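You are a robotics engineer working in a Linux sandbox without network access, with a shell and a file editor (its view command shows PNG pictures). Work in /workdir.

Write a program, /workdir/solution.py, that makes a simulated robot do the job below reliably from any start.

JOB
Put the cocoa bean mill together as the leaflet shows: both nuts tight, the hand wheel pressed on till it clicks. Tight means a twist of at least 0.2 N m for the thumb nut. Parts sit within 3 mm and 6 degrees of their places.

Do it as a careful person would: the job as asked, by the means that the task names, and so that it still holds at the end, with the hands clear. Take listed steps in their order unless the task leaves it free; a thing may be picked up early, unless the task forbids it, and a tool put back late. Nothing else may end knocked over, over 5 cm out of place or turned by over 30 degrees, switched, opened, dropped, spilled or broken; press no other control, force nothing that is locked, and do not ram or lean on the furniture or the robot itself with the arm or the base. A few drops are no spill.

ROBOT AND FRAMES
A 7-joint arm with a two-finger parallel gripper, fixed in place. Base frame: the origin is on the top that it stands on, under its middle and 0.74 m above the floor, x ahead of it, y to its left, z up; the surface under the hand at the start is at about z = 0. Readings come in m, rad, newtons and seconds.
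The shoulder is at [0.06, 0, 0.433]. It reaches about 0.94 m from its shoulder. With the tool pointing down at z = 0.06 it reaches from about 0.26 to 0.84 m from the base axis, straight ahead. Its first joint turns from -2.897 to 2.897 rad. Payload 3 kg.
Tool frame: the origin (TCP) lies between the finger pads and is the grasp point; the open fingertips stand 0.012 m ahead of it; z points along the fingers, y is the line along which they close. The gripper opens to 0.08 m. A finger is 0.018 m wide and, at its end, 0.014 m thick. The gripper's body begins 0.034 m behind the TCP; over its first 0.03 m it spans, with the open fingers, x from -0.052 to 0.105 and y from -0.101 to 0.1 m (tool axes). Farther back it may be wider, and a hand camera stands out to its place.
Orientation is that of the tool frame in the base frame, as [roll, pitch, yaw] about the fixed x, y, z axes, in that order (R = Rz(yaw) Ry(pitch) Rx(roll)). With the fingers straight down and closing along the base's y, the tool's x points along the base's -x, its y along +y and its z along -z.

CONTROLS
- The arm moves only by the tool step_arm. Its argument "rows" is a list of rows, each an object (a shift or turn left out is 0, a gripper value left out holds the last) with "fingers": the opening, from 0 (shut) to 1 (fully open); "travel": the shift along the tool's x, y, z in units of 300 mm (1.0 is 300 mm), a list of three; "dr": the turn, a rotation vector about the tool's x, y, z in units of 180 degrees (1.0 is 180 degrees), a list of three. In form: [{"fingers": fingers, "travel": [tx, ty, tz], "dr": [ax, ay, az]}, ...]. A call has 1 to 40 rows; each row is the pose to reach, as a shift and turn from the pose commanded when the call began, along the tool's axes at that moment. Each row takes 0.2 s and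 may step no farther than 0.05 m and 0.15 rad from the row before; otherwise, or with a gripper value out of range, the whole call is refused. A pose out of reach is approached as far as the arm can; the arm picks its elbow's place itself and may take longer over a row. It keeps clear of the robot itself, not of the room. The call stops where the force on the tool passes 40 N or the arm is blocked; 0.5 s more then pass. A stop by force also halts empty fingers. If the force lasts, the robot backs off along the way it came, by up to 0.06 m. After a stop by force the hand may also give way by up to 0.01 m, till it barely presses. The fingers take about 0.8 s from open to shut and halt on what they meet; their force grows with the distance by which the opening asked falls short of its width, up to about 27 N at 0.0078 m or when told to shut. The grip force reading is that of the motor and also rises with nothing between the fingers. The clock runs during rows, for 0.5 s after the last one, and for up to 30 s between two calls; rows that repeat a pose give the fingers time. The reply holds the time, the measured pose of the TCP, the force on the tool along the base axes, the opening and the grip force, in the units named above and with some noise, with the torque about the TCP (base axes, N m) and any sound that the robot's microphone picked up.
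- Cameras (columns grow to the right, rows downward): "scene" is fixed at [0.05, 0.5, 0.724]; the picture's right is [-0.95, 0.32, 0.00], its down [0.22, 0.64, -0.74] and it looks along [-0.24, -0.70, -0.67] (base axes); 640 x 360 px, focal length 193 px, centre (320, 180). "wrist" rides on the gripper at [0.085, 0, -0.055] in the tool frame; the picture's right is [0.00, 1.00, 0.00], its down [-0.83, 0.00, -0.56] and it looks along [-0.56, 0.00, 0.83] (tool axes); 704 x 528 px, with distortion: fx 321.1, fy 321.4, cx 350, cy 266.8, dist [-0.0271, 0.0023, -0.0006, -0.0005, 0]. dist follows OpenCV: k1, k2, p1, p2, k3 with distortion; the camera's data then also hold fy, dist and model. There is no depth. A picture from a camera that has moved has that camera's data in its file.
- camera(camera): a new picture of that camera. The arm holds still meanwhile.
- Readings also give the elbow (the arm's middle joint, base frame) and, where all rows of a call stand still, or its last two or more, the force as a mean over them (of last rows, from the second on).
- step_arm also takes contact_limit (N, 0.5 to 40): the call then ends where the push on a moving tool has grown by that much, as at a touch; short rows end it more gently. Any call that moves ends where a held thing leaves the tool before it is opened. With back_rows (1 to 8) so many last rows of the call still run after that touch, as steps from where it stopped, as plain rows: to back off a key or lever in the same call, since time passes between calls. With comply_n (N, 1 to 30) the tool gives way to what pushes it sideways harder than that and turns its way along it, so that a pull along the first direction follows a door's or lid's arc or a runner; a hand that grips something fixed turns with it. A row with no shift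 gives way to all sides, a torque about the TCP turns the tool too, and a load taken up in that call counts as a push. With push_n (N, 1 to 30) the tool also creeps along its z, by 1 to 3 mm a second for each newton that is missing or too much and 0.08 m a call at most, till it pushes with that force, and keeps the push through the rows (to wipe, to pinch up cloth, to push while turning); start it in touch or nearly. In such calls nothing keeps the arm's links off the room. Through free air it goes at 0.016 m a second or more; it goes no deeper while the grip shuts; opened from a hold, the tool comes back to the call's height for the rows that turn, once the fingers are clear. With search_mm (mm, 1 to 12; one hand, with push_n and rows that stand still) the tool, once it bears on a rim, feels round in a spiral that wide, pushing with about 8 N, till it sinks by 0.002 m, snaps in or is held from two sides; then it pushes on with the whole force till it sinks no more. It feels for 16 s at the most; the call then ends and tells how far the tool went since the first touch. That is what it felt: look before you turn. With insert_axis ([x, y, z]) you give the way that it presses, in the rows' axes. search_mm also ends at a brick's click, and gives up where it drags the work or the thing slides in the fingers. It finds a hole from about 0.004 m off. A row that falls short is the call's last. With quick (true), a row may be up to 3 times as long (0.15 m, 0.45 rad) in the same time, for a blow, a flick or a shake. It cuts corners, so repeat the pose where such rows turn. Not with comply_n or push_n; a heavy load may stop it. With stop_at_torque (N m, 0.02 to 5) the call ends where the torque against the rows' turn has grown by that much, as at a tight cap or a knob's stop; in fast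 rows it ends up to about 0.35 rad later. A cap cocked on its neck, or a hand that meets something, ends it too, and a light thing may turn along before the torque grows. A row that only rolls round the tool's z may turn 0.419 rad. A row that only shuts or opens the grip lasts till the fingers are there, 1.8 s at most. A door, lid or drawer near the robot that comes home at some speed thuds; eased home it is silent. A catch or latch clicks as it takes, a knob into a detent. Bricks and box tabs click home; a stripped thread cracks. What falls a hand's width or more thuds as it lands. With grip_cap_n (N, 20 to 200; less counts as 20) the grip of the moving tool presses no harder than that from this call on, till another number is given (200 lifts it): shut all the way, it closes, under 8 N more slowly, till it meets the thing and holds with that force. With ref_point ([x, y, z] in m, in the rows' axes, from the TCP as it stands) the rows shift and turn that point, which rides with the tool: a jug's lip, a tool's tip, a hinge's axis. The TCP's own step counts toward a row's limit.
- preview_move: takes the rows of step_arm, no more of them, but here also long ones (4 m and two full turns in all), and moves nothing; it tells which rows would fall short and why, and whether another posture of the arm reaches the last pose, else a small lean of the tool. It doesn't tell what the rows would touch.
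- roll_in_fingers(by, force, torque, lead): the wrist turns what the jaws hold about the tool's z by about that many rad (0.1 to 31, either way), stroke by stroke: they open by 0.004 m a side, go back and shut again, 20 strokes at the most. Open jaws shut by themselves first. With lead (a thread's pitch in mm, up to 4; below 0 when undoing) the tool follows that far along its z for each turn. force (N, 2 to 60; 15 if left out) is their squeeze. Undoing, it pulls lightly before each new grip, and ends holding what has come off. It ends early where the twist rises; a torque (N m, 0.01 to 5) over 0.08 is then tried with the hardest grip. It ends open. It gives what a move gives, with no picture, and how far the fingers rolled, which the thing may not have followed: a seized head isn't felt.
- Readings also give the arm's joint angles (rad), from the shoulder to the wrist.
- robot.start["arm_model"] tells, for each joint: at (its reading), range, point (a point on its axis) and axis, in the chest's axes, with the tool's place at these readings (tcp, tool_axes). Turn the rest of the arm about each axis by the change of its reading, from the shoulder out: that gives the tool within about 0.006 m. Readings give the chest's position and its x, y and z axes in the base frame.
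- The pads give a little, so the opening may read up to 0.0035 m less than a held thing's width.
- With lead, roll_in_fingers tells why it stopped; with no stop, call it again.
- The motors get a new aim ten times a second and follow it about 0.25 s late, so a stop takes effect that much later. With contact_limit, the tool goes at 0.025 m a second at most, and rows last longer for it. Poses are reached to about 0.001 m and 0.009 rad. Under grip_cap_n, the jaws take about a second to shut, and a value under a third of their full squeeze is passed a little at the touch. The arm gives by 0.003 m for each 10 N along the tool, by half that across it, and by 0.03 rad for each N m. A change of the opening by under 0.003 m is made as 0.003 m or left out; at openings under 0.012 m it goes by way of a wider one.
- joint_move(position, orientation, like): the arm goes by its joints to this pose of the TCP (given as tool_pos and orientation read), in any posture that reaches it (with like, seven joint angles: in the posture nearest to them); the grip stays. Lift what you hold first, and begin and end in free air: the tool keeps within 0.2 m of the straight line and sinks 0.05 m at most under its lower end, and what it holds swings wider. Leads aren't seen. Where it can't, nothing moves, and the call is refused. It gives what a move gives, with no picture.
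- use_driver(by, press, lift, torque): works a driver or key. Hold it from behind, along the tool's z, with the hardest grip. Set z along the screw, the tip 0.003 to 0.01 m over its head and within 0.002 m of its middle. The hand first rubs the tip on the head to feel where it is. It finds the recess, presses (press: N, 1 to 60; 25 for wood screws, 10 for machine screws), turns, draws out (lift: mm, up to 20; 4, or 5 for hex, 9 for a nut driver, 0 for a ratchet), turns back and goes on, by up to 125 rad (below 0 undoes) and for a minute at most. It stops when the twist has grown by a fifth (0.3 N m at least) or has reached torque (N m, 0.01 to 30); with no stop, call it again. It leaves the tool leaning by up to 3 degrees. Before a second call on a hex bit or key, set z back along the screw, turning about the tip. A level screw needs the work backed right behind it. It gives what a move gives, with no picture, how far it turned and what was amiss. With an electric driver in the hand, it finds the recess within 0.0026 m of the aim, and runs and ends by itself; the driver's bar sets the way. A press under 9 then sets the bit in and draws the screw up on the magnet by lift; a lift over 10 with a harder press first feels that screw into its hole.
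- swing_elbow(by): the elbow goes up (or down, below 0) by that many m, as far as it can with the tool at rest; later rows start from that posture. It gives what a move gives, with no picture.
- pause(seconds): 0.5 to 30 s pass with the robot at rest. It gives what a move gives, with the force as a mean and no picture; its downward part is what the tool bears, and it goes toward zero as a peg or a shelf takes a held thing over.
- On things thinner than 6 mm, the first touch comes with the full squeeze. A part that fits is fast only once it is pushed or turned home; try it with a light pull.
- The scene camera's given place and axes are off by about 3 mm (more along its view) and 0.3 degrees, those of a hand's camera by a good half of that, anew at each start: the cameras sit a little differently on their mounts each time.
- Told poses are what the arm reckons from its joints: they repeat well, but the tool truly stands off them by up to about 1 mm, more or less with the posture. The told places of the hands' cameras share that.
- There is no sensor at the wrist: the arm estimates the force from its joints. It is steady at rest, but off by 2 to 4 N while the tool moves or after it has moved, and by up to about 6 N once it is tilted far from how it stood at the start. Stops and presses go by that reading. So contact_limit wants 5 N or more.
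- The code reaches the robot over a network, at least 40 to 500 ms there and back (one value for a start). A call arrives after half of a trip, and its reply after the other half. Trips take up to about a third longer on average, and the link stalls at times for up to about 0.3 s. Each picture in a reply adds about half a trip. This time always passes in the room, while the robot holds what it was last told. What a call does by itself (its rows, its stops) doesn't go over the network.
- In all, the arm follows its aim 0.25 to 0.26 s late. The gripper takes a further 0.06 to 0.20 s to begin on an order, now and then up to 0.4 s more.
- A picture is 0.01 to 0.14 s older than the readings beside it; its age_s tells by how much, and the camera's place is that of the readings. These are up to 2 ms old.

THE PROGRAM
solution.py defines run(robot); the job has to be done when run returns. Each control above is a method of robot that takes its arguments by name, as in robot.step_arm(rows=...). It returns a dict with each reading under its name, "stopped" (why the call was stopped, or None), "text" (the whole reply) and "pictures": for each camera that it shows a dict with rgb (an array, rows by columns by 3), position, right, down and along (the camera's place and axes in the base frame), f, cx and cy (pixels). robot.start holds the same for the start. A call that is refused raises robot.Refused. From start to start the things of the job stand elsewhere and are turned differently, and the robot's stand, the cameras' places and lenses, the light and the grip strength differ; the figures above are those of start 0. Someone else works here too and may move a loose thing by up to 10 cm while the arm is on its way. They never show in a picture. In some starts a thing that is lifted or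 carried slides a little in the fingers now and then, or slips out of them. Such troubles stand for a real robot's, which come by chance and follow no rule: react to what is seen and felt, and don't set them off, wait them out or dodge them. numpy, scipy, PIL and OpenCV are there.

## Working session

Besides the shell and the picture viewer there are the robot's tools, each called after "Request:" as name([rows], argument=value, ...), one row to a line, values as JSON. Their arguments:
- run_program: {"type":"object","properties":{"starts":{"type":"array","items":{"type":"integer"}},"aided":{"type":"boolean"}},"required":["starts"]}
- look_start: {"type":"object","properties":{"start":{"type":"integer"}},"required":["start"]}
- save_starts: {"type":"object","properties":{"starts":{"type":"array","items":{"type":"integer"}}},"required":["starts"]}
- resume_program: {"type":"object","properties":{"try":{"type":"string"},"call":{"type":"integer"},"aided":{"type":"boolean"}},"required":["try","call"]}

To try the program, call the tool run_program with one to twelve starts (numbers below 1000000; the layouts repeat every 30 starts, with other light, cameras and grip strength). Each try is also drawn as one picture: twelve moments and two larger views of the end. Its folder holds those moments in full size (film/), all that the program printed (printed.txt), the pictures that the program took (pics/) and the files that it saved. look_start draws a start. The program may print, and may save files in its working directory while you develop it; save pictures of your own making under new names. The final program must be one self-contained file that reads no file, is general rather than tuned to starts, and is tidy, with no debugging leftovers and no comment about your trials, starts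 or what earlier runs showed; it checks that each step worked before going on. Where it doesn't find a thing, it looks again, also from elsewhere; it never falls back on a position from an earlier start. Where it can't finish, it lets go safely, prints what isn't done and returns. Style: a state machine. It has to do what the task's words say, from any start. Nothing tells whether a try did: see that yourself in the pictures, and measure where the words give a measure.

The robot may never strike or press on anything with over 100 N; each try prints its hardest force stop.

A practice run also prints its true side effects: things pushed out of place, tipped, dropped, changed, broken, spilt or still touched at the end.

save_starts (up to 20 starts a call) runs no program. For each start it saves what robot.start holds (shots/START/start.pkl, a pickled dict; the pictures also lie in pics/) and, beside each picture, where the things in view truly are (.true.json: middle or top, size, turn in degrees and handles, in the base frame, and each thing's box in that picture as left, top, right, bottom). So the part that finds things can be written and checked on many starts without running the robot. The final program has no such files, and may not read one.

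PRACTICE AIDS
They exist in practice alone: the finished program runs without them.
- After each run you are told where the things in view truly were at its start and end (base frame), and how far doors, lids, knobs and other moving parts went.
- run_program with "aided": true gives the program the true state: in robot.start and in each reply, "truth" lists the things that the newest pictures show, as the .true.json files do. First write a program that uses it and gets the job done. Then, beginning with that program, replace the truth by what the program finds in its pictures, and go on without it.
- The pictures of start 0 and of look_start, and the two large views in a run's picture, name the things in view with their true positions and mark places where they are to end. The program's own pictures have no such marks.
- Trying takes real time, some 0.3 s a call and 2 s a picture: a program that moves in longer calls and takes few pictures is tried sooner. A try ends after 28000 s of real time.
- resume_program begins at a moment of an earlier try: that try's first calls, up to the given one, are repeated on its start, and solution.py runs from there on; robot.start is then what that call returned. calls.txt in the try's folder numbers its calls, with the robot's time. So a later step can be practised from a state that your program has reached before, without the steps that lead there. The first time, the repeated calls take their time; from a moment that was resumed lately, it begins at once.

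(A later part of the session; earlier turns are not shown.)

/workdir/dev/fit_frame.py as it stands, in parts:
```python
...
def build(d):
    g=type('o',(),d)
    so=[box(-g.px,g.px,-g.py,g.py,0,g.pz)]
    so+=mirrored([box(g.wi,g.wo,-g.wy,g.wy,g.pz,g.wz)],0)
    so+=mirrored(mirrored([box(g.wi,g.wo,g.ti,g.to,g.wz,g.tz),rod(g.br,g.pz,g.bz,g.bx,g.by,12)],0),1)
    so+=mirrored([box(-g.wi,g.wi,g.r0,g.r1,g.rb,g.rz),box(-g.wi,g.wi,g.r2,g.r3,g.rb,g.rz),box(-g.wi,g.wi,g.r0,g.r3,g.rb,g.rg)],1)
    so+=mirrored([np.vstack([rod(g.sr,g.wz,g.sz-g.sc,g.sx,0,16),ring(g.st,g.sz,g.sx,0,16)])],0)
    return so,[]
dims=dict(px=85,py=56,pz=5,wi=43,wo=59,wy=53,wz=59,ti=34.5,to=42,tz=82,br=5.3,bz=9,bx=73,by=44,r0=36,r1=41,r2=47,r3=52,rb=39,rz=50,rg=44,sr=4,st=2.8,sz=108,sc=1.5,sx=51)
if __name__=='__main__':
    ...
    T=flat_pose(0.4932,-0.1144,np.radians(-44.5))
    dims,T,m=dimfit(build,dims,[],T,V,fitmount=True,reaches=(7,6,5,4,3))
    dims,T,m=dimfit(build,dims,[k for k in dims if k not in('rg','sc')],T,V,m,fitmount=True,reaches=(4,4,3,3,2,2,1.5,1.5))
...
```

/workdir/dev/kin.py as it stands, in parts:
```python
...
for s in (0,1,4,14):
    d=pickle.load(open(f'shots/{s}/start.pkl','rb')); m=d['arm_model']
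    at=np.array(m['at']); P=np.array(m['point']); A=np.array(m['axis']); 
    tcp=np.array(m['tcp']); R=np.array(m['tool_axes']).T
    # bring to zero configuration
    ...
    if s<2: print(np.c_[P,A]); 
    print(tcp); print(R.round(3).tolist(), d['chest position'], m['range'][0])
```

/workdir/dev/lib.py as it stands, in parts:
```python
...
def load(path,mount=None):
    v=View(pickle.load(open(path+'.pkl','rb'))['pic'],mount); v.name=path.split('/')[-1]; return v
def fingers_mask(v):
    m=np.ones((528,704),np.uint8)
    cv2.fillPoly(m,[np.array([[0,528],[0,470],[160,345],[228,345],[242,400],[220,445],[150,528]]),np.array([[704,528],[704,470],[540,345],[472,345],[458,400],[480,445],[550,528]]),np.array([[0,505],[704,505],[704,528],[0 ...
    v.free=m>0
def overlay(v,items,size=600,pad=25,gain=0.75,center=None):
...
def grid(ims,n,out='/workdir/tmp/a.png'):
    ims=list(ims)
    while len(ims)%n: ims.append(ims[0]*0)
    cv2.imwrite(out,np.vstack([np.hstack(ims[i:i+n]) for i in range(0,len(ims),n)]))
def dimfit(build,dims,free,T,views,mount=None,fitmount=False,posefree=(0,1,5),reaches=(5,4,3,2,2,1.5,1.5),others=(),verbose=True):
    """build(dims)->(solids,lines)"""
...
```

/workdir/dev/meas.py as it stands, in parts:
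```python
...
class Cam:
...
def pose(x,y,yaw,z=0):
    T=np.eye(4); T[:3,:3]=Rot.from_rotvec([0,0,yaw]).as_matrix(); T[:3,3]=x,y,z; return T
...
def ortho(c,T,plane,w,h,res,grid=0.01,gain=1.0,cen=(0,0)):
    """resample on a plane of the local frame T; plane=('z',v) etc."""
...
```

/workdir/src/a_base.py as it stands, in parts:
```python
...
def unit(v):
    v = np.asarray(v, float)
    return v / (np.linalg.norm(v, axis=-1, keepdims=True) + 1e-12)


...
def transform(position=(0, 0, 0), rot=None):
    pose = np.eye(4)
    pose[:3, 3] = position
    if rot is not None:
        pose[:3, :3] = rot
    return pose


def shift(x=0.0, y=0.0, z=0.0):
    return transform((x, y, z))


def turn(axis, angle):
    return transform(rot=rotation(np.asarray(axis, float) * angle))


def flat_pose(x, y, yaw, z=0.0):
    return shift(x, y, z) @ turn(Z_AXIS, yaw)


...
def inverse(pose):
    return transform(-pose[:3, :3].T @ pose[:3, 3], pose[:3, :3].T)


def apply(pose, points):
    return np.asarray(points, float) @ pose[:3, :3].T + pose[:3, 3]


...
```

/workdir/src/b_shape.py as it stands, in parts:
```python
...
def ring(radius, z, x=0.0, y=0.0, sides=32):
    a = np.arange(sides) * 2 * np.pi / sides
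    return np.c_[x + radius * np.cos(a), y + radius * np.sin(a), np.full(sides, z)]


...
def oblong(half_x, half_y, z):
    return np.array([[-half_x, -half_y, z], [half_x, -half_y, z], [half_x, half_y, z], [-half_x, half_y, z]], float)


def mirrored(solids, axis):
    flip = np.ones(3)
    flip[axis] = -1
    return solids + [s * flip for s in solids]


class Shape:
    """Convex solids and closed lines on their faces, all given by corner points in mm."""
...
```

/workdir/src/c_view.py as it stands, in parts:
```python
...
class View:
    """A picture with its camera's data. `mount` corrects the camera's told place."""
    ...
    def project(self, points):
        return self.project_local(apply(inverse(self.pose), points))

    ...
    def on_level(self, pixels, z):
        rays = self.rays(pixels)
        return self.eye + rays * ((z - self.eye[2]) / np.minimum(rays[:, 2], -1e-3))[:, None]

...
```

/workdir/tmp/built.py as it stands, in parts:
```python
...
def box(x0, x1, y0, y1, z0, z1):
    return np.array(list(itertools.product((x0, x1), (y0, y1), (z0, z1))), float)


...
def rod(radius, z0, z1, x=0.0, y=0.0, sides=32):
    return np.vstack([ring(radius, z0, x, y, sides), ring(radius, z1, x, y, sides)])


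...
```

View /workdir/tmp/a.png

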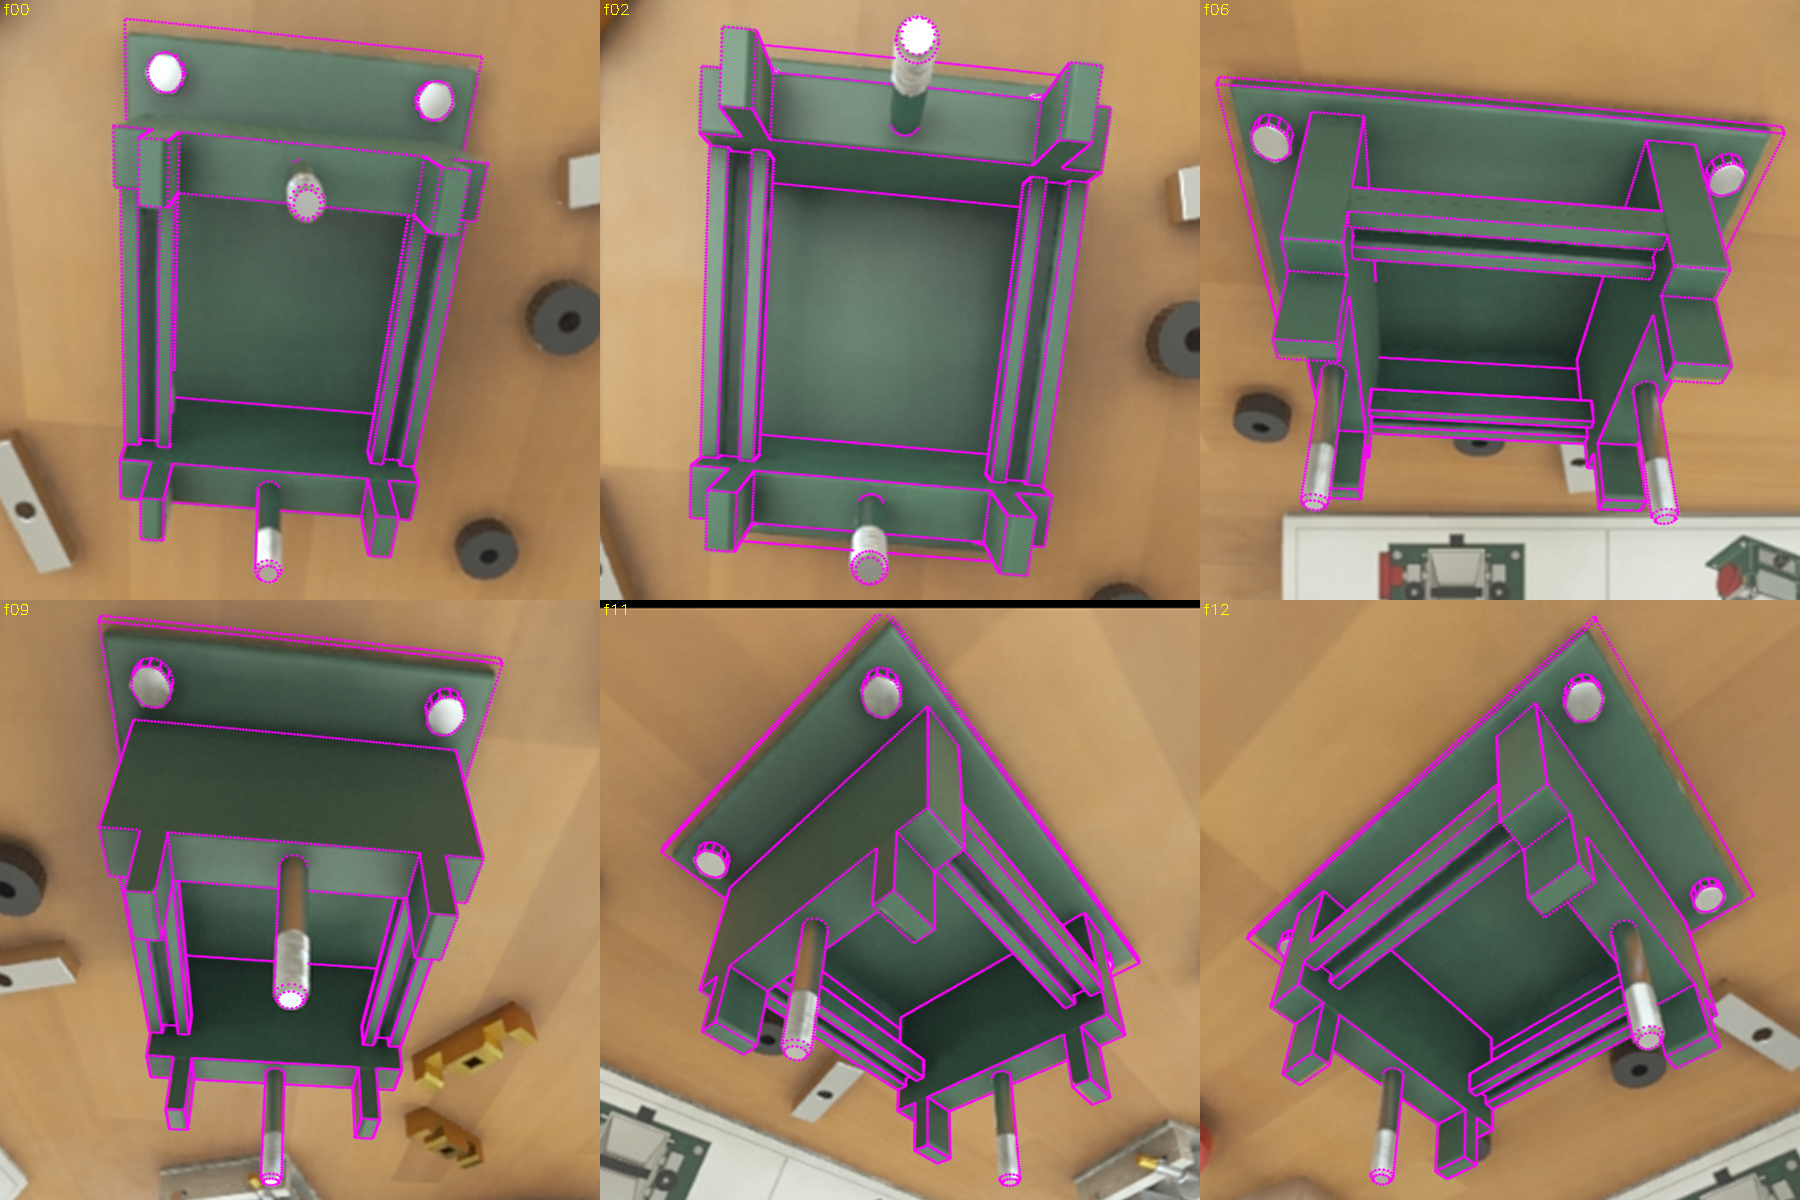

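```bash
cd /workdir; sed -i "s/dims=dict(px=85,py=56,pz=5,wi=43,wo=59,wy=53,wz=59,ti=34.5,to=42,tz=82,br=5.3,bz=9,bx=73,by=44,r0=36,r1=41,r2=47,r3=52,rb=39,rz=50,rg=44,sr=4,st=2.8,sz=108,sc=1.5,sx=51)/dims=dict(px=81,py=55,pz=5,wi=43,wo=59,wy=52,wz=61,ti=34,to=41,tz=85,br=5.5,bz=10,bx=71,by=44,r0=36,r1=40.5,r2=47,r3=52,rb=39,rz=49,rg=44,sr=4,st=3,sz=110,sc=1.5,sx=51,k=47)/; s/    return so,\[\]/    so+=[box(-g.wi,g.wi,g.k,g.r3,g.pz,g.rb)]\n    return so,[]/; s/reaches=(7,6,5,4,3))/reaches=(5,4,3))/" dev/fit_frame.py; python3 dev/fit_frame.py; cat > dev/o2.py <<'E'
from meas import *
d='runs/007_start9/'
R=np.radians
ims=[]
T=pose(0.378,0.238,R(169)); 
ims.append(ortho(Cam(d+'blk0'),T,('z',0.018),0.09,0.09,0.0002,gain=0.7))
ims.append(ortho(Cam(d+'wheel1'),T,('x',0.008),0.09,0.09,0.0002,gain=0.7))
T=pose(0.369,0.021,0); ims.append(ortho(Cam(d+'nut0'),T,('z',0.015),0.045,0.045,0.0001,gain=0.7))
T=pose(0.55,0.04,R(-45)); ims.append(ortho(Cam(d+'bar0'),T,('z',0.012),0.09,0.09,0.0002,gain=0.7))
T=pose(0.393,-0.092,R(132)); ims.append(ortho(Cam(d+'pan0'),T,('z',0.03),0.135,0.135,0.0003,gain=0.7))
ims.append(ortho(Cam(d+'pan3'),T,('x',-0.009),0.135,0.135,0.0003,gain=0.7))
d='runs/006_start0/'
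T=pose(0.728,-0.461,R(165)); ims.append(ortho(Cam(d+'hop0'),T,('z',0.108),0.135,0.135,0.0003,gain=0.9))
ims.append(ortho(Cam(d+'hop1'),T,('x',0.042),0.18,0.18,0.0004,gain=0.9,cen=(0,0.07)))
ims=[i[:450,:450] for i in ims]
cv2.imwrite('tmp/a.png',np.vstack([np.hstack(ims[:4]),np.hstack(ims[4:])]))
E
python3 dev/o2.py
```

```text
inl 0.52 rms 0.38 pose [ 0.4934 -0.1146  0.    ] [  0.       0.     -44.8359] mount [1.9247 0.4718 0.4792] [ 0.0123  0.2899 -0.1993] {}
inl 0.59 rms 0.20 pose [ 0.4934 -0.1147  0.    ] [  0.       0.     -44.7309] mount [ 1.7365  0.5434 -1.075 ] [-0.1247  0.3442 -0.2853] {'px': 81.99, 'py': 56.25, 'pz': 5.43, 'wi': 43.42, 'wo': 59.04, 'wy': 51.86, 'wz': 61.62, 'ti': 33.87, 'to': 41.15, 'tz': 85.84, 'br': 5.82, 'bz': 10.54, 'bx': 71.48, 'by': 44.28, 'r0': 36.25, 'r1': 40.53, 'r2': 47.1, 'r3': 52.25, 'rb': 39.85, 'rz': 49.88, 'sr': 3.95, 'st': 3.03, 'sz': 110.36, 'sx': 51.28, 'k': 49.95}
inl 0.59 rms 0.20 pose [ 0.4934 -0.1147 -0.0003] [ -0.0613   0.0251 -44.764 ] mount [ 1.771   0.6033 -0.9302] [-0.1026  0.3276 -0.2529] {'px': 81.97, 'py': 56.12, 'pz': 5.62, 'wi': 43.4, 'wo': 59.01, 'wy': 51.82, 'wz': 61.88, 'ti': 33.85, 'to': 41.14, 'tz': 86.07, 'br': 5.81, 'bz': 10.86, 'bx': 71.45, 'by': 44.25, 'r0': 36.24, 'r1': 40.52, 'r2': 47.07, 'r3': 52.22, 'rb': 40.13, 'rz': 50.16, 'sr': 3.92, 'st': 3.04, 'sz': 110.61, 'sx': 51.23, 'k': 49.98}
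```

View /workdir/tmp/a.png

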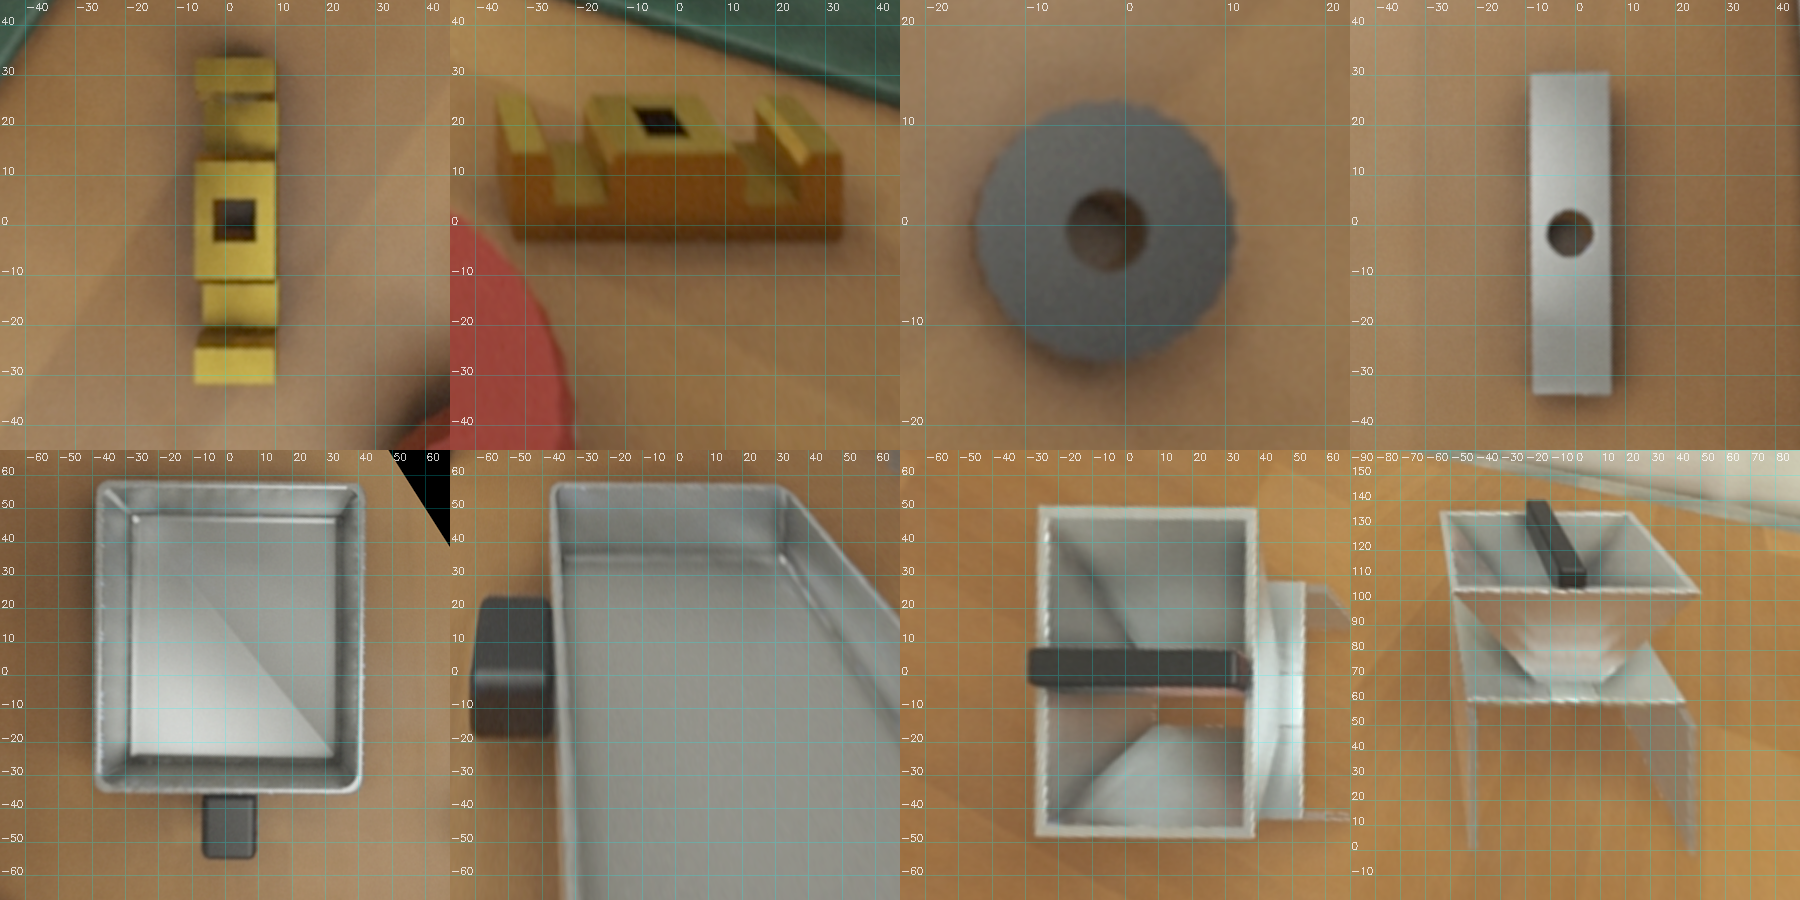

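```bash
cd /workdir; cat > src/f_kin.py <<'E'
# --------------------------------------------------------------------------
# The arm's kinematics (all functions take many postures at once)
# --------------------------------------------------------------------------

class Kinematics:
    """The arm's chain, worked back to the posture in which all joints read zero."""

    JOINT_MARGIN = 0.05
    LEAST_ELBOW = 0.53
    MOST_ELBOW = 2.98

    def __init__(self, start):
        model = start['arm_model']
        points = np.array(model['point']) + start['chest position']
        axes = unit(model['axis'])
        tool = transform(np.add(model['tcp'], start['chest position']), np.array(model['tool_axes']).T)
        for i in reversed(range(7)):
            undo = shift(*points[i]) @ turn(axes[i], -model['at'][i]) @ shift(*-points[i])
            tool = undo @ tool
            points[i + 1:], axes[i + 1:] = apply(undo, points[i + 1:]), axes[i + 1:] @ undo[:3, :3].T
        u, _, vt = np.linalg.svd(tool[:3, :3])
        self.tool = transform(tool[:3, 3], u @ vt)
        self.points, self.axes, self.shoulder = points, axes, points[0]
        self.skew = np.array([np.cross(np.eye(3), a) for a in axes])
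        self.low, self.high = np.array(model['range']).T + np.array([[1], [-1]]) * self.JOINT_MARGIN
        self.low[3], self.high[3] = self.LEAST_ELBOW, self.MOST_ELBOW

    def links(self, q):
        """How each of the seven links has moved from the zero posture: (n, 7, 4, 4)."""
        q = np.atleast_2d(q)[:, :, None, None]
        rot = np.eye(3) + np.sin(q) * self.skew + (1 - np.cos(q)) * (self.skew @ self.skew)
        moves = np.zeros(rot.shape[:2] + (4, 4))
        moves[..., :3, :3], moves[..., 3, 3] = rot, 1
        moves[..., :3, 3] = self.points - np.einsum('njab,jb->nja', rot, self.points)
        for i in range(1, 7):
            moves[:, i] = moves[:, i - 1] @ moves[:, i]
        return moves

    def forward(self, q):
        return self.links(q)[:, 6] @ self.tool

    def awkwardness(self, q):
        """Least with the elbow up, the forearm unrolled and all joints far from their ends."""
        room = np.minimum(q - self.low, self.high - q)
        return 0.6 * q[..., 2] ** 2 + 0.08 * q[..., 4] ** 2 + np.sum(np.maximum(0, 1 - room / 0.35) ** 2, -1)

    def solve(self, goals, seeds, rounds=40, relax=True):
        """Damped least squares from the seeds; gives the postures and which of them reach their goals."""
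        q = np.array(seeds, float)
        for n in range(rounds + 1):
            links = self.links(q)
            tool = links[:, 6] @ self.tool
            off = Rotation.from_matrix(goals[:, :3, :3] @ tool[:, :3, :3].transpose(0, 2, 1)).as_rotvec()
            error = np.c_[goals[:, :3, 3] - tool[:, :3, 3], 0.25 * off]
            if n == rounds:
                return q, np.linalg.norm(error, axis=1) < 0.3 * MM
            axes = np.einsum('njab,jb->nja', links[..., :3, :3], self.axes)
            points = np.einsum('njab,jb->nja', links[..., :3, :3], self.points) + links[..., :3, 3]
            jac = np.concatenate([np.cross(axes, tool[:, None, :3, 3] - points), 0.25 * axes], 2)
            wish = np.zeros_like(q)
            if relax and n < rounds - 8:
                wish = np.maximum(0, 1 - (q - self.low) / 0.35) - np.maximum(0, 1 - (self.high - q) / 0.35)
                wish = 0.15 * wish - q * (0, 0, 0.15, 0, 0.02, 0, 0)
            for _ in range(2):
                rest = error - np.einsum('njk,nj->nk', jac, wish)
                gram = jac.transpose(0, 2, 1) @ jac + np.eye(6) * (1e-5 + 0.02 * np.sum(error ** 2, 1))[:, None, None]
                step = wish + (jac @ np.linalg.solve(gram, rest[..., None]))[..., 0]
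                pinned = ((q <= self.low) & (step < 0)) | ((q >= self.high) & (step > 0))
                if not pinned.any():
                    break
                jac, wish = jac * ~pinned[..., None], wish * ~pinned
            step /= np.maximum(1, np.abs(step).max(1, keepdims=True) / 0.4)
            q = np.clip(q + step, self.low, self.high)

    def postures(self, goals):
        """Several postures for each goal: (n, k, 7), and which of them reach it."""
        goals = np.asarray(goals)
        wrist = goals[:, :3, 3] - 0.2 * goals[:, :3, 2] - self.shoulder
        seeds = np.tile([0, 0.3, 0, 2.0, 0, 0.8, 0], (len(goals), 6, 1))
        seeds[..., 0] = np.arctan2(wrist[:, 1], wrist[:, 0])[:, None]
        seeds[..., 4] = 0, 0, 1.3, 1.3, -1.3, -1.3
        seeds[..., 6] = -2.4, 0.8, -2.9, 0.0, -1.6, 1.3
        q, reached = self.solve(np.repeat(goals, 6, 0), seeds.reshape(-1, 7))
        reached &= (np.abs(q[:, 2]) < 1.3) & (q[:, 1] < 1.5)
        return q.reshape(-1, 6, 7), reached.reshape(-1, 6)


E
cat > dev/exp2.py <<'E'
import pickle
CAM=transform((0.085,0,-0.055),np.array([[0,1,0],[-0.827,0,-0.5622],[-0.5622,0,0.827]]).T)
def rpy(T): return Rotation.from_matrix(T[:3,:3]).as_euler('xyz').tolist()
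def down(p,yaw): return flat_pose(p[0],p[1],yaw,p[2])@turn(X_AXIS,np.pi)
class A2:
    def __init__(s,robot): s.r=robot; s.K=Kinematics(robot.start); s.last=robot.start
    def jm(s,T):
        q,ok=s.K.postures([T]); q=q[0][ok[0]]
        if not len(q): print('no ik'); return False
        c=s.K.awkwardness(q)+0.02*np.sum((q-s.last['joint angles'])**2,1); q=q[c.argmin()]
        t0=s.last['clock']; q0=np.array(s.last['joint angles'])
        try: s.last=s.r.joint_move(position=T[:3,3].tolist(),orientation=rpy(T),like=q.tolist())
        except s.r.Refused as e: print('refused',e); return False
        print('jm dq',np.abs(q-q0).max().round(2),'t',round(s.last['clock']-t0,1),'qerr',np.abs(q-s.last['joint angles']).max().round(3),'perr',np.round((s.last['tool_pos']-T[:3,3])*1000,1),s.last['stopped'],np.round(q,1))
        return True
    def pic(s,name,cam='wrist'):
        r=s.r.camera(camera=cam); P=r['pictures'][cam]
        pickle.dump({'pic':dict(P),'last':{k:v for k,v in s.last.items() if k!='pictures'},'truth':r.get('truth')},open(name+'.pkl','wb'))
    def view(s,name,at,yaw,dist,elev,off=0.2):
        y=np.radians(yaw); e=np.radians(elev); z=-np.array([np.cos(y)*np.cos(e),np.sin(y)*np.cos(e),np.sin(e)]); x=np.array([np.sin(y),-np.cos(y),0])
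        C=transform(np.array(at)-dist*z,np.c_[x,np.cross(z,x),z])@turn(X_AXIS,-off)
        T=C@inverse(CAM); u,_,vt=np.linalg.svd(T[:3,:3]); T[:3,:3]=u@vt
        if s.jm(T): s.pic(name)
E
cat src/*.py dev/exp2.py > solution.py; cat >> solution.py <<'E'
def run(robot):
    A=A2(robot)
    T={}
    for t in robot.start['truth']: T.setdefault(t['name'],[]).append(t)
    S=robot.start['pictures']['scene']
    c=np.array(S['position'])+0.42*np.array(S['along'])+0.03*np.array(S['down'])
    az=np.arctan2(S['along'][1],S['along'][0])
    for k,dy in enumerate((0,np.pi/2,np.pi)):
        if A.jm(down(c,az+dy)): A.pic('hand%d'%k,'scene')
    print(A.last['text'])
    L=[('hop',T['bean hopper'][0],0.22,[(0,85),(0,50),(70,55),(140,50),(-60,50)]),
       ('rol',T['drive roller'][0],0.16,[(0,88),(0,50),(70,55),(140,60),(-60,55)])]
    for n,t,d,vs in L:
        at=np.array(t['centre'])
        if n=='rol': at=(at+T['idle roller'][0]['centre'])/2
        a=np.degrees(np.arctan2(at[1],at[0]-0.06))+180
        A.jm(down([at[0],at[1],0.33],np.radians(a))); A.pic(n+'top')
        for j,(dy,el) in enumerate(vs):
            if dy==-60: A.jm(down([at[0],at[1],0.25],np.radians(a+30)))
            A.view(n+str(j),at,a+dy,d,el)
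        A.jm(down([at[0],at[1],0.33],np.radians(a)))
    for k,(x,y) in enumerate([(0.45,0.1),(0.35,0.3),(0.3,-0.35)]):
        A.jm(down([x,y,0.35],np.arctan2(y,x-0.06))); A.pic('stand%d'%k)
E
```

```text
(no output)
```

Request:
run_program(starts=[10], aided=true)

```text
start 10: the program ran to its end; ended at 68 s after 40 calls; force stops 0; side effects: none; picture: runs/008_start10/film.png
truly, at the start (base frame, m): brass bearing block middle [0.337, 0.21, 0.009], turned 167.0 degrees; clamp bar middle [0.374, 0.114, 0.006], turned -57.0 degrees; brass bearing block middle [0.489, -0.112, 0.009], turned 91.0 degrees; clamp bar middle [0.468, 0.121, 0.006], turned -23.0 degrees; drive roller middle [0.637, 0.204, 0.027], turned 139.0 degrees; idle roller middle [0.692, 0.168, 0.027], turned 139.0 degrees; bean hopper middle [0.316, -0.167, 0.054], turned 127.0 degrees; nib pan middle [0.116, -0.345, 0.015], turned -75.0 degrees; thumb nut middle [0.042, -0.246, 0.008], turned 73.0 degrees; thumb nut middle [0.195, -0.028, 0.008], turned -47.0 degrees; hand wheel middle [0.286, 0.115, 0.015], turned 127.0 degrees; roller rest middle [0.667, 0.19, 0.015], turned -131.0 degrees
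truly, at the end (base frame, m): clamp bar middle [0.374, 0.114, 0.006], turned -57.0 degrees; brass bearing block middle [0.489, -0.112, 0.009], turned 91.0 degrees; clamp bar middle [0.468, 0.121, 0.006], turned -23.0 degrees; drive roller middle [0.637, 0.204, 0.027], turned 139.0 degrees; bean hopper middle [0.316, -0.167, 0.054], turned 127.0 degrees; nib pan middle [0.116, -0.345, 0.015], turned -75.0 degrees; thumb nut middle [0.042, -0.246, 0.008], turned 73.0 degrees; thumb nut middle [0.195, -0.028, 0.008], turned -47.0 degrees; hand wheel middle [0.286, 0.115, 0.015], turned 127.0 degrees; leaflet middle [0.602, -0.229, 0.133], turned -131.0 degrees; class nib bowl middle [0.204, -0.628, 0.035], turned -135.0 degrees
jm dq 1.4 t 3.0 qerr 0.011 perr [-0.1 -0.5 -0.2] None [-0.9 -0.5 -0.   2.7 -0.   0.9  0.9]
jm dq 1.55 t 3.1 qerr 0.004 perr [ 0.4 -0.2 -0.3] None [-0.9 -0.5 -0.   2.7 -0.   0.9 -0.7]
jm dq 1.58 t 3.1 qerr 0.071 perr [ 0.   0.  -0.2] None [-0.9 -0.5 -0.   2.7 -0.   0.9 -2.2]
clock: 9.2
tool_pos: [0.275, -0.2938, 0.3608]
orientation: [-3.14, 0.004, -1.829]
wrist_force: [-0.1, 2.2, 1.1]
moment: [-0.03, 0.2, 0.04]
grip_width: 0.08
grip_force: 0.0
joint angles: [-0.845, -0.476, -0.099, 2.744, -0.054, 0.873, -2.211]
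elbow: [0.0061, 0.048, 0.7509]
chest position: [-0.0001, 0.0001, 0.433]
chest axes: [[1.0, 0.0, 0.0], [0.0, 1.0, 0.0], [0.0, 0.0, 1.0]]
jm dq 2.19 t 3.9 qerr 0.014 perr [0.  0.1 0.1] None [-0.6 -0.6  0.   2.9  0.   0.8 -0. ]
jm dq 0.71 t 2.1 qerr 0.007 perr [ 0.1 -0.  -0.7] None [-0.6  0.1  0.   2.7 -0.   0.7 -0. ]
jm dq 2.75 t 4.6 qerr 0.038 perr [ 0.3 -0.7 -0.1] None [-1.3 -0.1  0.9  2.8  2.7 -0.  -2.6]
jm dq 1.73 t 3.2 qerr 0.051 perr [ 0.2  0.4 -0.5] None [-1.4 -0.2  0.8  3.   1.   0.4 -2.2]
jm dq 0.77 t 2.2 qerr 0.212 perr [-0.4  0.3 -0.2] None [-0.7  0.   0.   2.7  0.3  0.6 -2.8]
jm dq 1.83 t 3.4 qerr 0.007 perr [ 0.  -0.2 -0.3] None [-1.2 -0.5  0.9  3.   0.7  0.6 -1. ]
jm dq 1.53 t 2.9 qerr 0.021 perr [-0.2  0.2 -0.1] None [-0.1  0.2  0.1  2.7  2.2 -0.4 -0.6]
jm dq 2.19 t 3.9 qerr 0.006 perr [0.  0.2 0.2] None [-0.6 -0.6  0.   2.9  0.   0.8 -0. ]
jm dq 1.09 t 2.5 qerr 0.046 perr [0.1 0.1 0. ] None [ 0.3  0.4  0.   1.9 -0.   0.9  0. ]
jm dq 0.77 t 2.2 qerr 0.026 perr [-0.  -0.3 -0.5] None [ 0.3  1.1  0.   1.1 -0.   1.3  0. ]
jm dq 1.22 t 2.6 qerr 0.046 perr [-0.2  0.5  0.5] None [ 0.3  0.7  0.   2.1 -0.1  0.1  0.1]
jm dq 1.53 t 2.9 qerr 0.036 perr [-0.   0.  -0.2] None [ 0.1  0.7  0.2  1.9  0.2  0.5 -1.5]
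jm dq 1.09 t 2.4 qerr 0.043 perr [-0.2  0.5  0.1] None [ 0.3  0.7  0.   1.8  0.1  0.7 -2.5]
jm dq 1.97 t 3.6 qerr 0.003 perr [0.1 0.4 0.1] None [ 0.3  0.5 -0.   1.9  0.   0.8 -0.5]
jm dq 1.88 t 3.3 qerr 0.012 perr [ 0.1 -0.4 -0.6] None [ 0.4  0.7 -0.1  1.9 -0.3  0.4  1.3]
jm dq 1.34 t 2.7 qerr 0.02 perr [-0.1  0.2  0.2] None [ 0.3  0.4  0.   1.9 -0.   0.9  0. ]
jm dq 3.15 t 5.0 qerr 0.037 perr [0.  0.4 0.4] None [ 0.3 -0.3 -0.   2.6 -0.   0.8 -3.1]
jm dq 0.49 t 1.8 qerr 0.01 perr [-0.1  0.6 -0.6] None [ 0.8 -0.3  0.   2.6  0.   0.8 -3.1]
jm dq 1.76 t 3.7 qerr 0.058 perr [-0.1 -0.2  0.4] None [-1.  -0.3 -0.   2.6 -0.   0.8 -3.1]
```

```bash
cd /workdir; cat > dev/o3.py <<'E'
from lib import *
d='runs/008_start10/'
ims=[]
for k in range(3):
    D=pickle.load(open(d+'hand%d.pkl'%k,'rb')); v=View(D['pic']); L=D['last']
    T=transform(L['tool_pos'],Rotation.from_euler('xyz',L['orientation']).as_matrix())
    e=apply(inverse(T),v.eye); ax=0 if abs(e[1])>abs(e[0]) else 1
    a=np.arange(-0.15,0.15,0.0005); b=np.arange(-0.27,0.03,0.0005); A,B=np.meshgrid(a,b); P=np.zeros(A.shape+(3,)); P[...,ax]=A; P[...,2]=B
    uv=v.project(apply(T,P)).astype(np.float32); im=cv2.remap(v.rgb[...,::-1].copy(),uv[...,0],uv[...,1],cv2.INTER_CUBIC)
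    for g in range(-14,15,2): i=int((g*0.01+0.15)/0.0005); cv2.line(im,(i,0),(i,600),(200,200,0),1); cv2.putText(im,str(g),(i,10),0,0.35,(0,0,255))
    for g in range(-26,3,2): i=int((g*0.01+0.27)/0.0005); cv2.line(im,(0,i),(600,i),(200,200,0),1); cv2.putText(im,str(g),(0,i),0,0.35,(0,0,255))
    ims.append(im); print(e)
row1=np.hstack(ims)
def L(n): return cv2.resize(load(d+n).rgb[...,::-1],(600,450))
cv2.imwrite('tmp/a.png',np.vstack([row1,np.hstack([L('rol0'),L('rol2'),L('stand0')])]))
E
python3 dev/o3.py
```

```text
[-0.2129  0.0004 -0.3632]
[-0.0001 -0.2139 -0.363 ]
[ 0.212  -0.0001 -0.3641]
```

View /workdir/tmp/a.png

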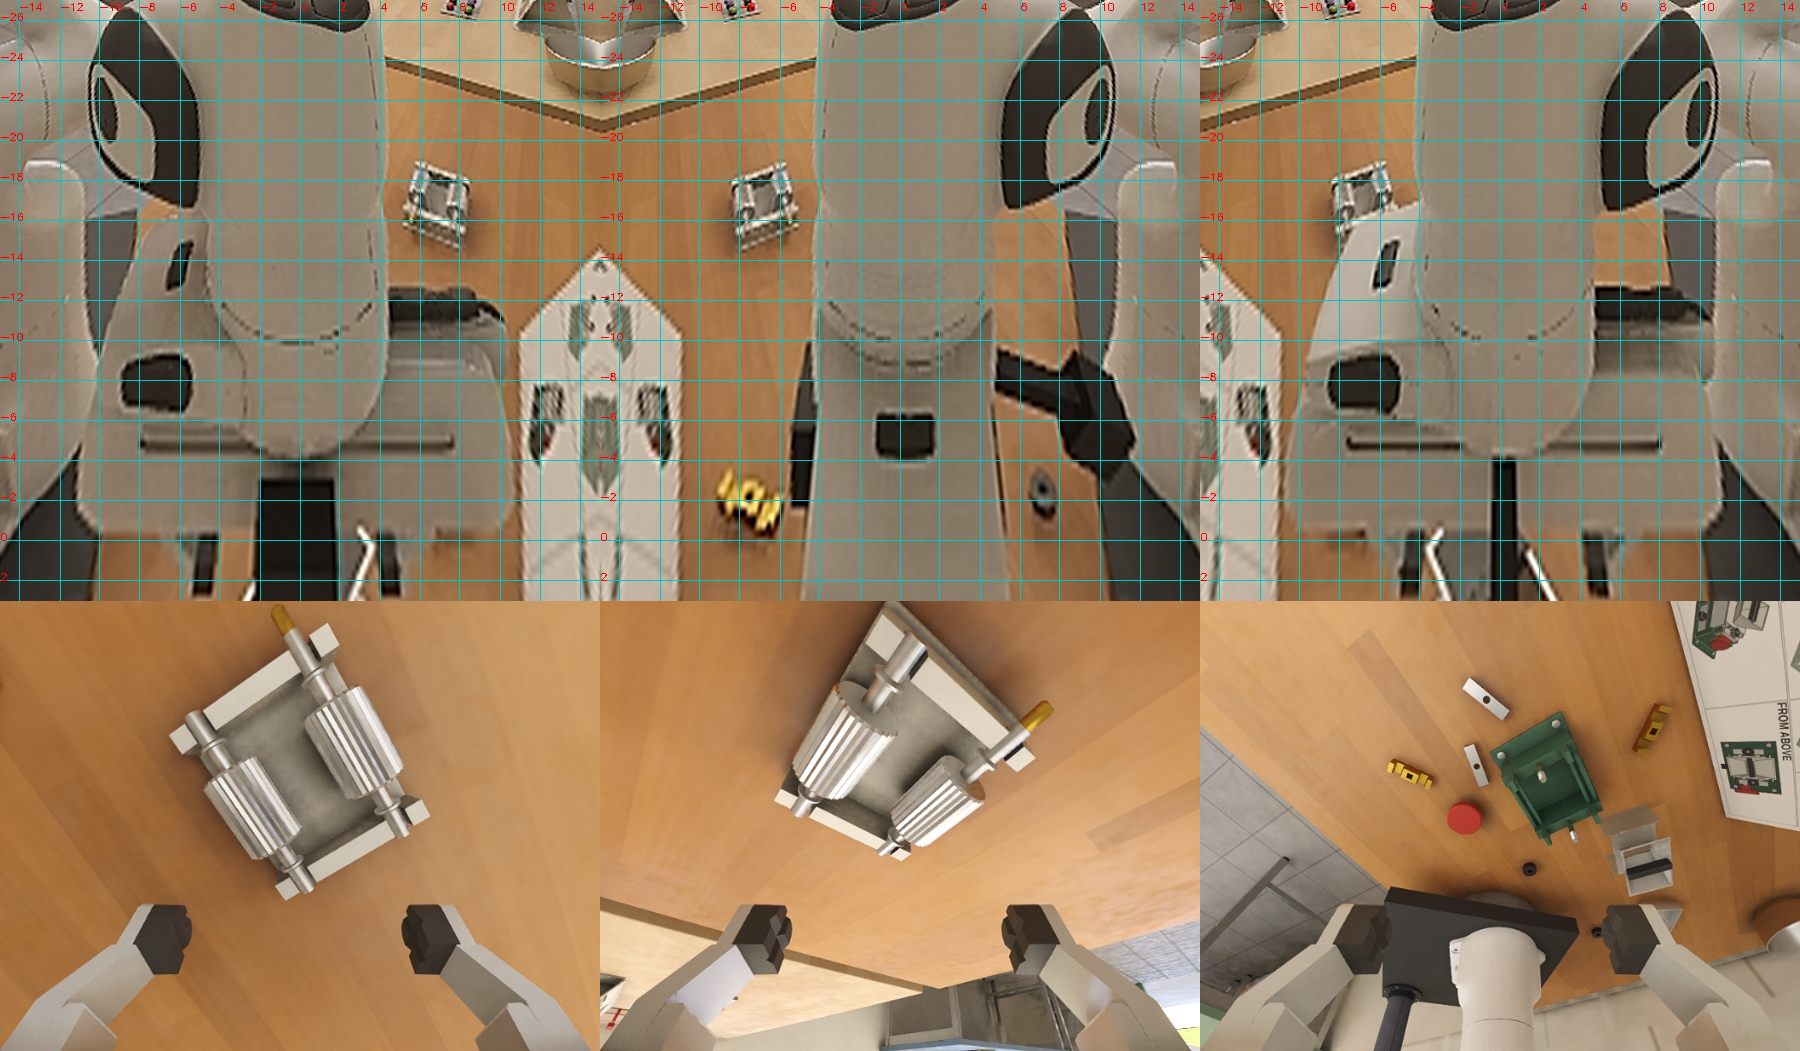

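```bash
cd /workdir; cat > dev/fit_parts.py <<'E'
from lib import *
import fit_frame
R=np.radians
def G(d): return type('o',(),d)
def lie(s): return s[:,[2,0,1]]
def roller(g,drive):
    so=[rod(g.br,-g.bl,g.bl),rod(g.sr,-g.sl,g.sl,sides=20)]+mirrored([rod(g.cr,g.c0,g.c1,sides=20)],2)
    if drive: so+=[np.vstack([rod(g.tr,g.sl,g.tl-3,sides=20),ring(g.te,g.tl,sides=20)])]
    return [lie(s) for s in so]
def rest(d):
    g=G(d)
    so=[box(-g.px,g.px,-g.py,g.py,0,g.pz)]+mirrored([box(g.x0,g.x1,-g.y0,g.y0,g.pz,g.h),box(g.x0,g.x1,-g.py,g.py,g.pz,g.az-g.sr)]+mirrored([box(g.x0,g.x1,g.y1,g.y2,g.pz,g.h)],1),0)
    so+=[s+(g.dx,-g.ay,g.az) for s in roller(g,1)]+[s+(g.ix,g.ay,g.az) for s in roller(g,0)]
    return so,[]
def block(d):
    g=G(d); so=[box(-g.x,g.x,-g.y,g.y,0,g.f),box(-g.x,g.x,-g.a,g.a,g.f,g.h)]+mirrored([np.array([(x,y,z) for x in (-g.x,g.x) for y,z in ((g.b,g.f),(g.y,g.f),(g.y,g.h),(g.c,g.h),(g.b,g.e))])],1)
    return so,[oblong(g.q,g.q,g.h)]
def bar(d):
    g=G(d); return [box(-g.x,g.x,-g.y,g.y,0,g.h)],[ring(g.r,g.h,sides=20)]
def nut(d):
    g=G(d); return [rod(g.R,0,g.h)],[ring(g.r,g.h,sides=20)]
def wheel(d):
    g=G(d); return [rod(g.R,g.z,g.h,sides=48),rod(g.r,0,g.z)],[]
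def rounded(hx,hy,r,z):
    a=np.radians([0,30,60,90]); q=np.c_[hx-r+r*np.cos(a),hy-r+r*np.sin(a),np.full(4,z)]
    return np.vstack([q,(q*(-1,1,1))[::-1],q*(-1,-1,1),(q*(1,-1,1))[::-1]])
def pan(d):
    g=G(d); return [np.vstack([rounded(g.x,g.y,g.r,g.h),rounded(g.x0,g.y0,g.r,0)]),box(-g.k,g.k,-g.ky,-g.y+1,g.k0,g.k1)],[rounded(g.x-g.t,g.y-g.t,g.r-1,g.h)]
def hopper(d):
    g=G(d); so=mirrored([box(-g.x,g.x,g.y0,g.y1,0,g.z1)],1)+[box(-g.x,g.x,-g.y1,g.y1,g.z0,g.z1),np.vstack([oblong(g.bx,g.by,g.z1),oblong(g.tx,g.ty,g.tz)]),box(-g.hx,g.hx,-g.hy,g.hy,g.tz-1,g.hz)]
    return so,[oblong(g.ix,g.iy,g.tz)]
def LV(d,names,m=None):
    V=[load(d+n,m) for n in names]
    for v in V: fingers_mask(v)
    return V
if __name__=='__main__':
    ims=[]
    fd,T0,m0=pickle.load(open('tmp/frame0.pk','rb'))
    # start 9: calibrate on the frame
    d='runs/007_start9/'; V=LV(d,['hop0','nut0','nut1','blk0','blk1','blk2','bar0','bar1','wheel1','wheel2','pan4'])
    v=V[0]; c=v.on_level([[261/.65,125/.65],[248/.65,167/.65]],0.01); yaw=np.arctan2(*(c[0]-c[1])[1::-1])-np.pi/2; print(c,np.degrees(yaw))
    T=flat_pose(*c.mean(0)[:2],yaw)@shift(-0.0712,0,0)
    if np.linalg.norm(T[:2,3]-[0.47,0.13])>0.06: T=flat_pose(*c.mean(0)[:2],yaw+np.pi)@shift(-0.0712,0,0)
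    _,T,m9=dimfit(fit_frame.build,fd,[],T,V,fitmount=True,reaches=(9,7,5,4,3,2,2,1.5))
    def go(build,dims,fixed,T,V,m,show,fm=False):
        dims,T,m=dimfit(build,dims,[],T,V,m,reaches=(6,5,4),verbose=False,fitmount=fm)
        dims,T,m=dimfit(build,dims,[k for k in dims if k not in fixed],T,V,m,reaches=(4,3,3,2,2,1.5,1.5),fitmount=fm)
        sh=Shape(*build(dims)); ims.extend(overlay(V[k],[(sh,T)],size=450,pad=8) for k in show); return m
    go(block,dict(x=8,y=33,f=8,a=12.5,h=18,b=23.5,c=26,e=15,q=4.5),['e'],flat_pose(0.378,0.238,R(169)),LV(d,['blk0','blk1','blk2','wheel0','wheel1','wheel2']),m9,[4])
    go(bar,dict(x=8,y=33,h=12,r=4.6),[],flat_pose(0.55,0.04,R(-45)),LV(d,['bar0','bar1']),m9,[])
    go(nut,dict(R=13.5,h=15,r=4),[],flat_pose(0.369,0.021,0),LV(d,['nut0','nut1','pan0','pan1']),m9,[1])
    go(wheel,dict(R=29,z=17,h=29,r=11),['r'],flat_pose(0.336,0.313,0),LV(d,['wheel0','wheel1','wheel2','blk0','blk1']),m9,[2])
    go(pan,dict(x=41,y=48,r=5,h=30,x0=40,y0=47,k=9,ky=69,k0=8,k1=26,t=2),[],flat_pose(0.393,-0.092,R(132))@shift(0,0.011,0),LV(d,['pan%d'%k for k in range(5)]),m9,[3])
    d='runs/008_start10/'
    m=go(rest,dict(br=18,bl=26,sr=5,sl=60,cr=7.5,c0=38,c1=41,tr=4,tl=78,te=3,px=62,py=50,pz=4,x0=46,x1=58,y0=27,y1=39,y2=50,h=30,az=27,ay=33,dx=0,ix=0),['sl','br','az'],flat_pose(0.667,0.19,R(-131)),LV(d,['rol%d'%k for k in range(5)]),None,[0,2],True)
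    go(hopper,dict(x=42,y0=43,y1=45,z0=60,z1=62,bx=28,by=12,tx=35,ty=51,tz=103,hx=35,hy=5.5,hz=108,ix=32,iy=48),[],flat_pose(0.316,-0.167,R(127)),LV(d,['hop%d'%k for k in range(5)]),m,[2,3])
    grid(ims,4)
E
python3 dev/fit_parts.py
```

```text
[[0.3678 0.1244 0.01  ]
 [0.4372 0.08   0.01  ]] 57.365665223644875
inl 0.07 rms 0.27 pose [0.4415 0.1599 0.    ] [  -0.       -0.     -123.3996] mount [-2.1449  0.3956 -1.6605] [0.3004 0.1211 0.2751] {}
inl 0.26 rms 0.21 pose [0.3769 0.2372 0.    ] [  0.       0.     168.7028] mount [-2.1449  0.3956 -1.6605] [0.3004 0.1211 0.2751] {'x': 8.1, 'y': 32.83, 'f': 7.47, 'a': 12.35, 'h': 17.5, 'b': 23.77, 'c': 25.77, 'q': 4.3}
inl 0.75 rms 0.14 pose [0.5487 0.0381 0.    ] [  0.       0.     -44.7884] mount [-2.1449  0.3956 -1.6605] [0.3004 0.1211 0.2751] {'x': 8.25, 'y': 33.92, 'h': 7.16, 'r': 4.83}
inl 0.50 rms 0.22 pose [0.3664 0.0188 0.    ] [ 0.      0.     -0.5791] mount [-2.1449  0.3956 -1.6605] [0.3004 0.1211 0.2751] {'R': 13.22, 'h': 15.12, 'r': 4.11}
inl 0.17 rms 0.25 pose [0.3367 0.312  0.    ] [ 0.      0.     -3.1184] mount [-2.1449  0.3956 -1.6605] [0.3004 0.1211 0.2751] {'R': 28.85, 'z': 13.64, 'h': 28.49}
inl 0.31 rms 0.26 pose [ 0.3841 -0.0998  0.    ] [  0.       0.     131.8451] mount [-2.1449  0.3956 -1.6605] [0.3004 0.1211 0.2751] {'x': 40.74, 'y': 48.26, 'r': 4.48, 'h': 29.38, 'x0': 41.44, 'y0': 47.94, 'k': 8.73, 'ky': 69.52, 'k0': 7.28, 'k1': 24.44, 't': 2.54}
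inl 0.61 rms 0.19 pose [0.6663 0.1906 0.    ] [  -0.       -0.     -130.9724] mount [1.3817 1.2517 1.4348] [-0.1264 -0.2509  0.1205] {'bl': 24.67, 'sr': 5.02, 'cr': 8.02, 'c0': 39.36, 'c1': 40.95, 'tr': 3.96, 'tl': 77.92, 'te': 2.75, 'px': 61.57, 'py': 50.19, 'pz': 6.22, 'x0': 45.97, 'x1': 57.78, 'y0': 26.88, 'y1': 39.09, 'y2': 49.88, 'h': 29.99, 'ay': 32.14, 'dx': -0.01, 'ix': 0.04}
inl 0.45 rms 0.18 pose [ 0.3168 -0.1678  0.    ] [  0.       0.     126.3624] mount [1.3817 1.2517 1.4348] [-0.1264 -0.2509  0.1205] {'x': 42.79, 'y0': 42.09, 'y1': 45.13, 'z0': 55.21, 'z1': 55.17, 'bx': 23.0, 'by': 13.58, 'tx': 34.61, 'ty': 50.4, 'tz': 103.0, 'hx': 34.33, 'hy': 5.65, 'hz': 106.77, 'ix': 31.82, 'iy': 47.62}
```

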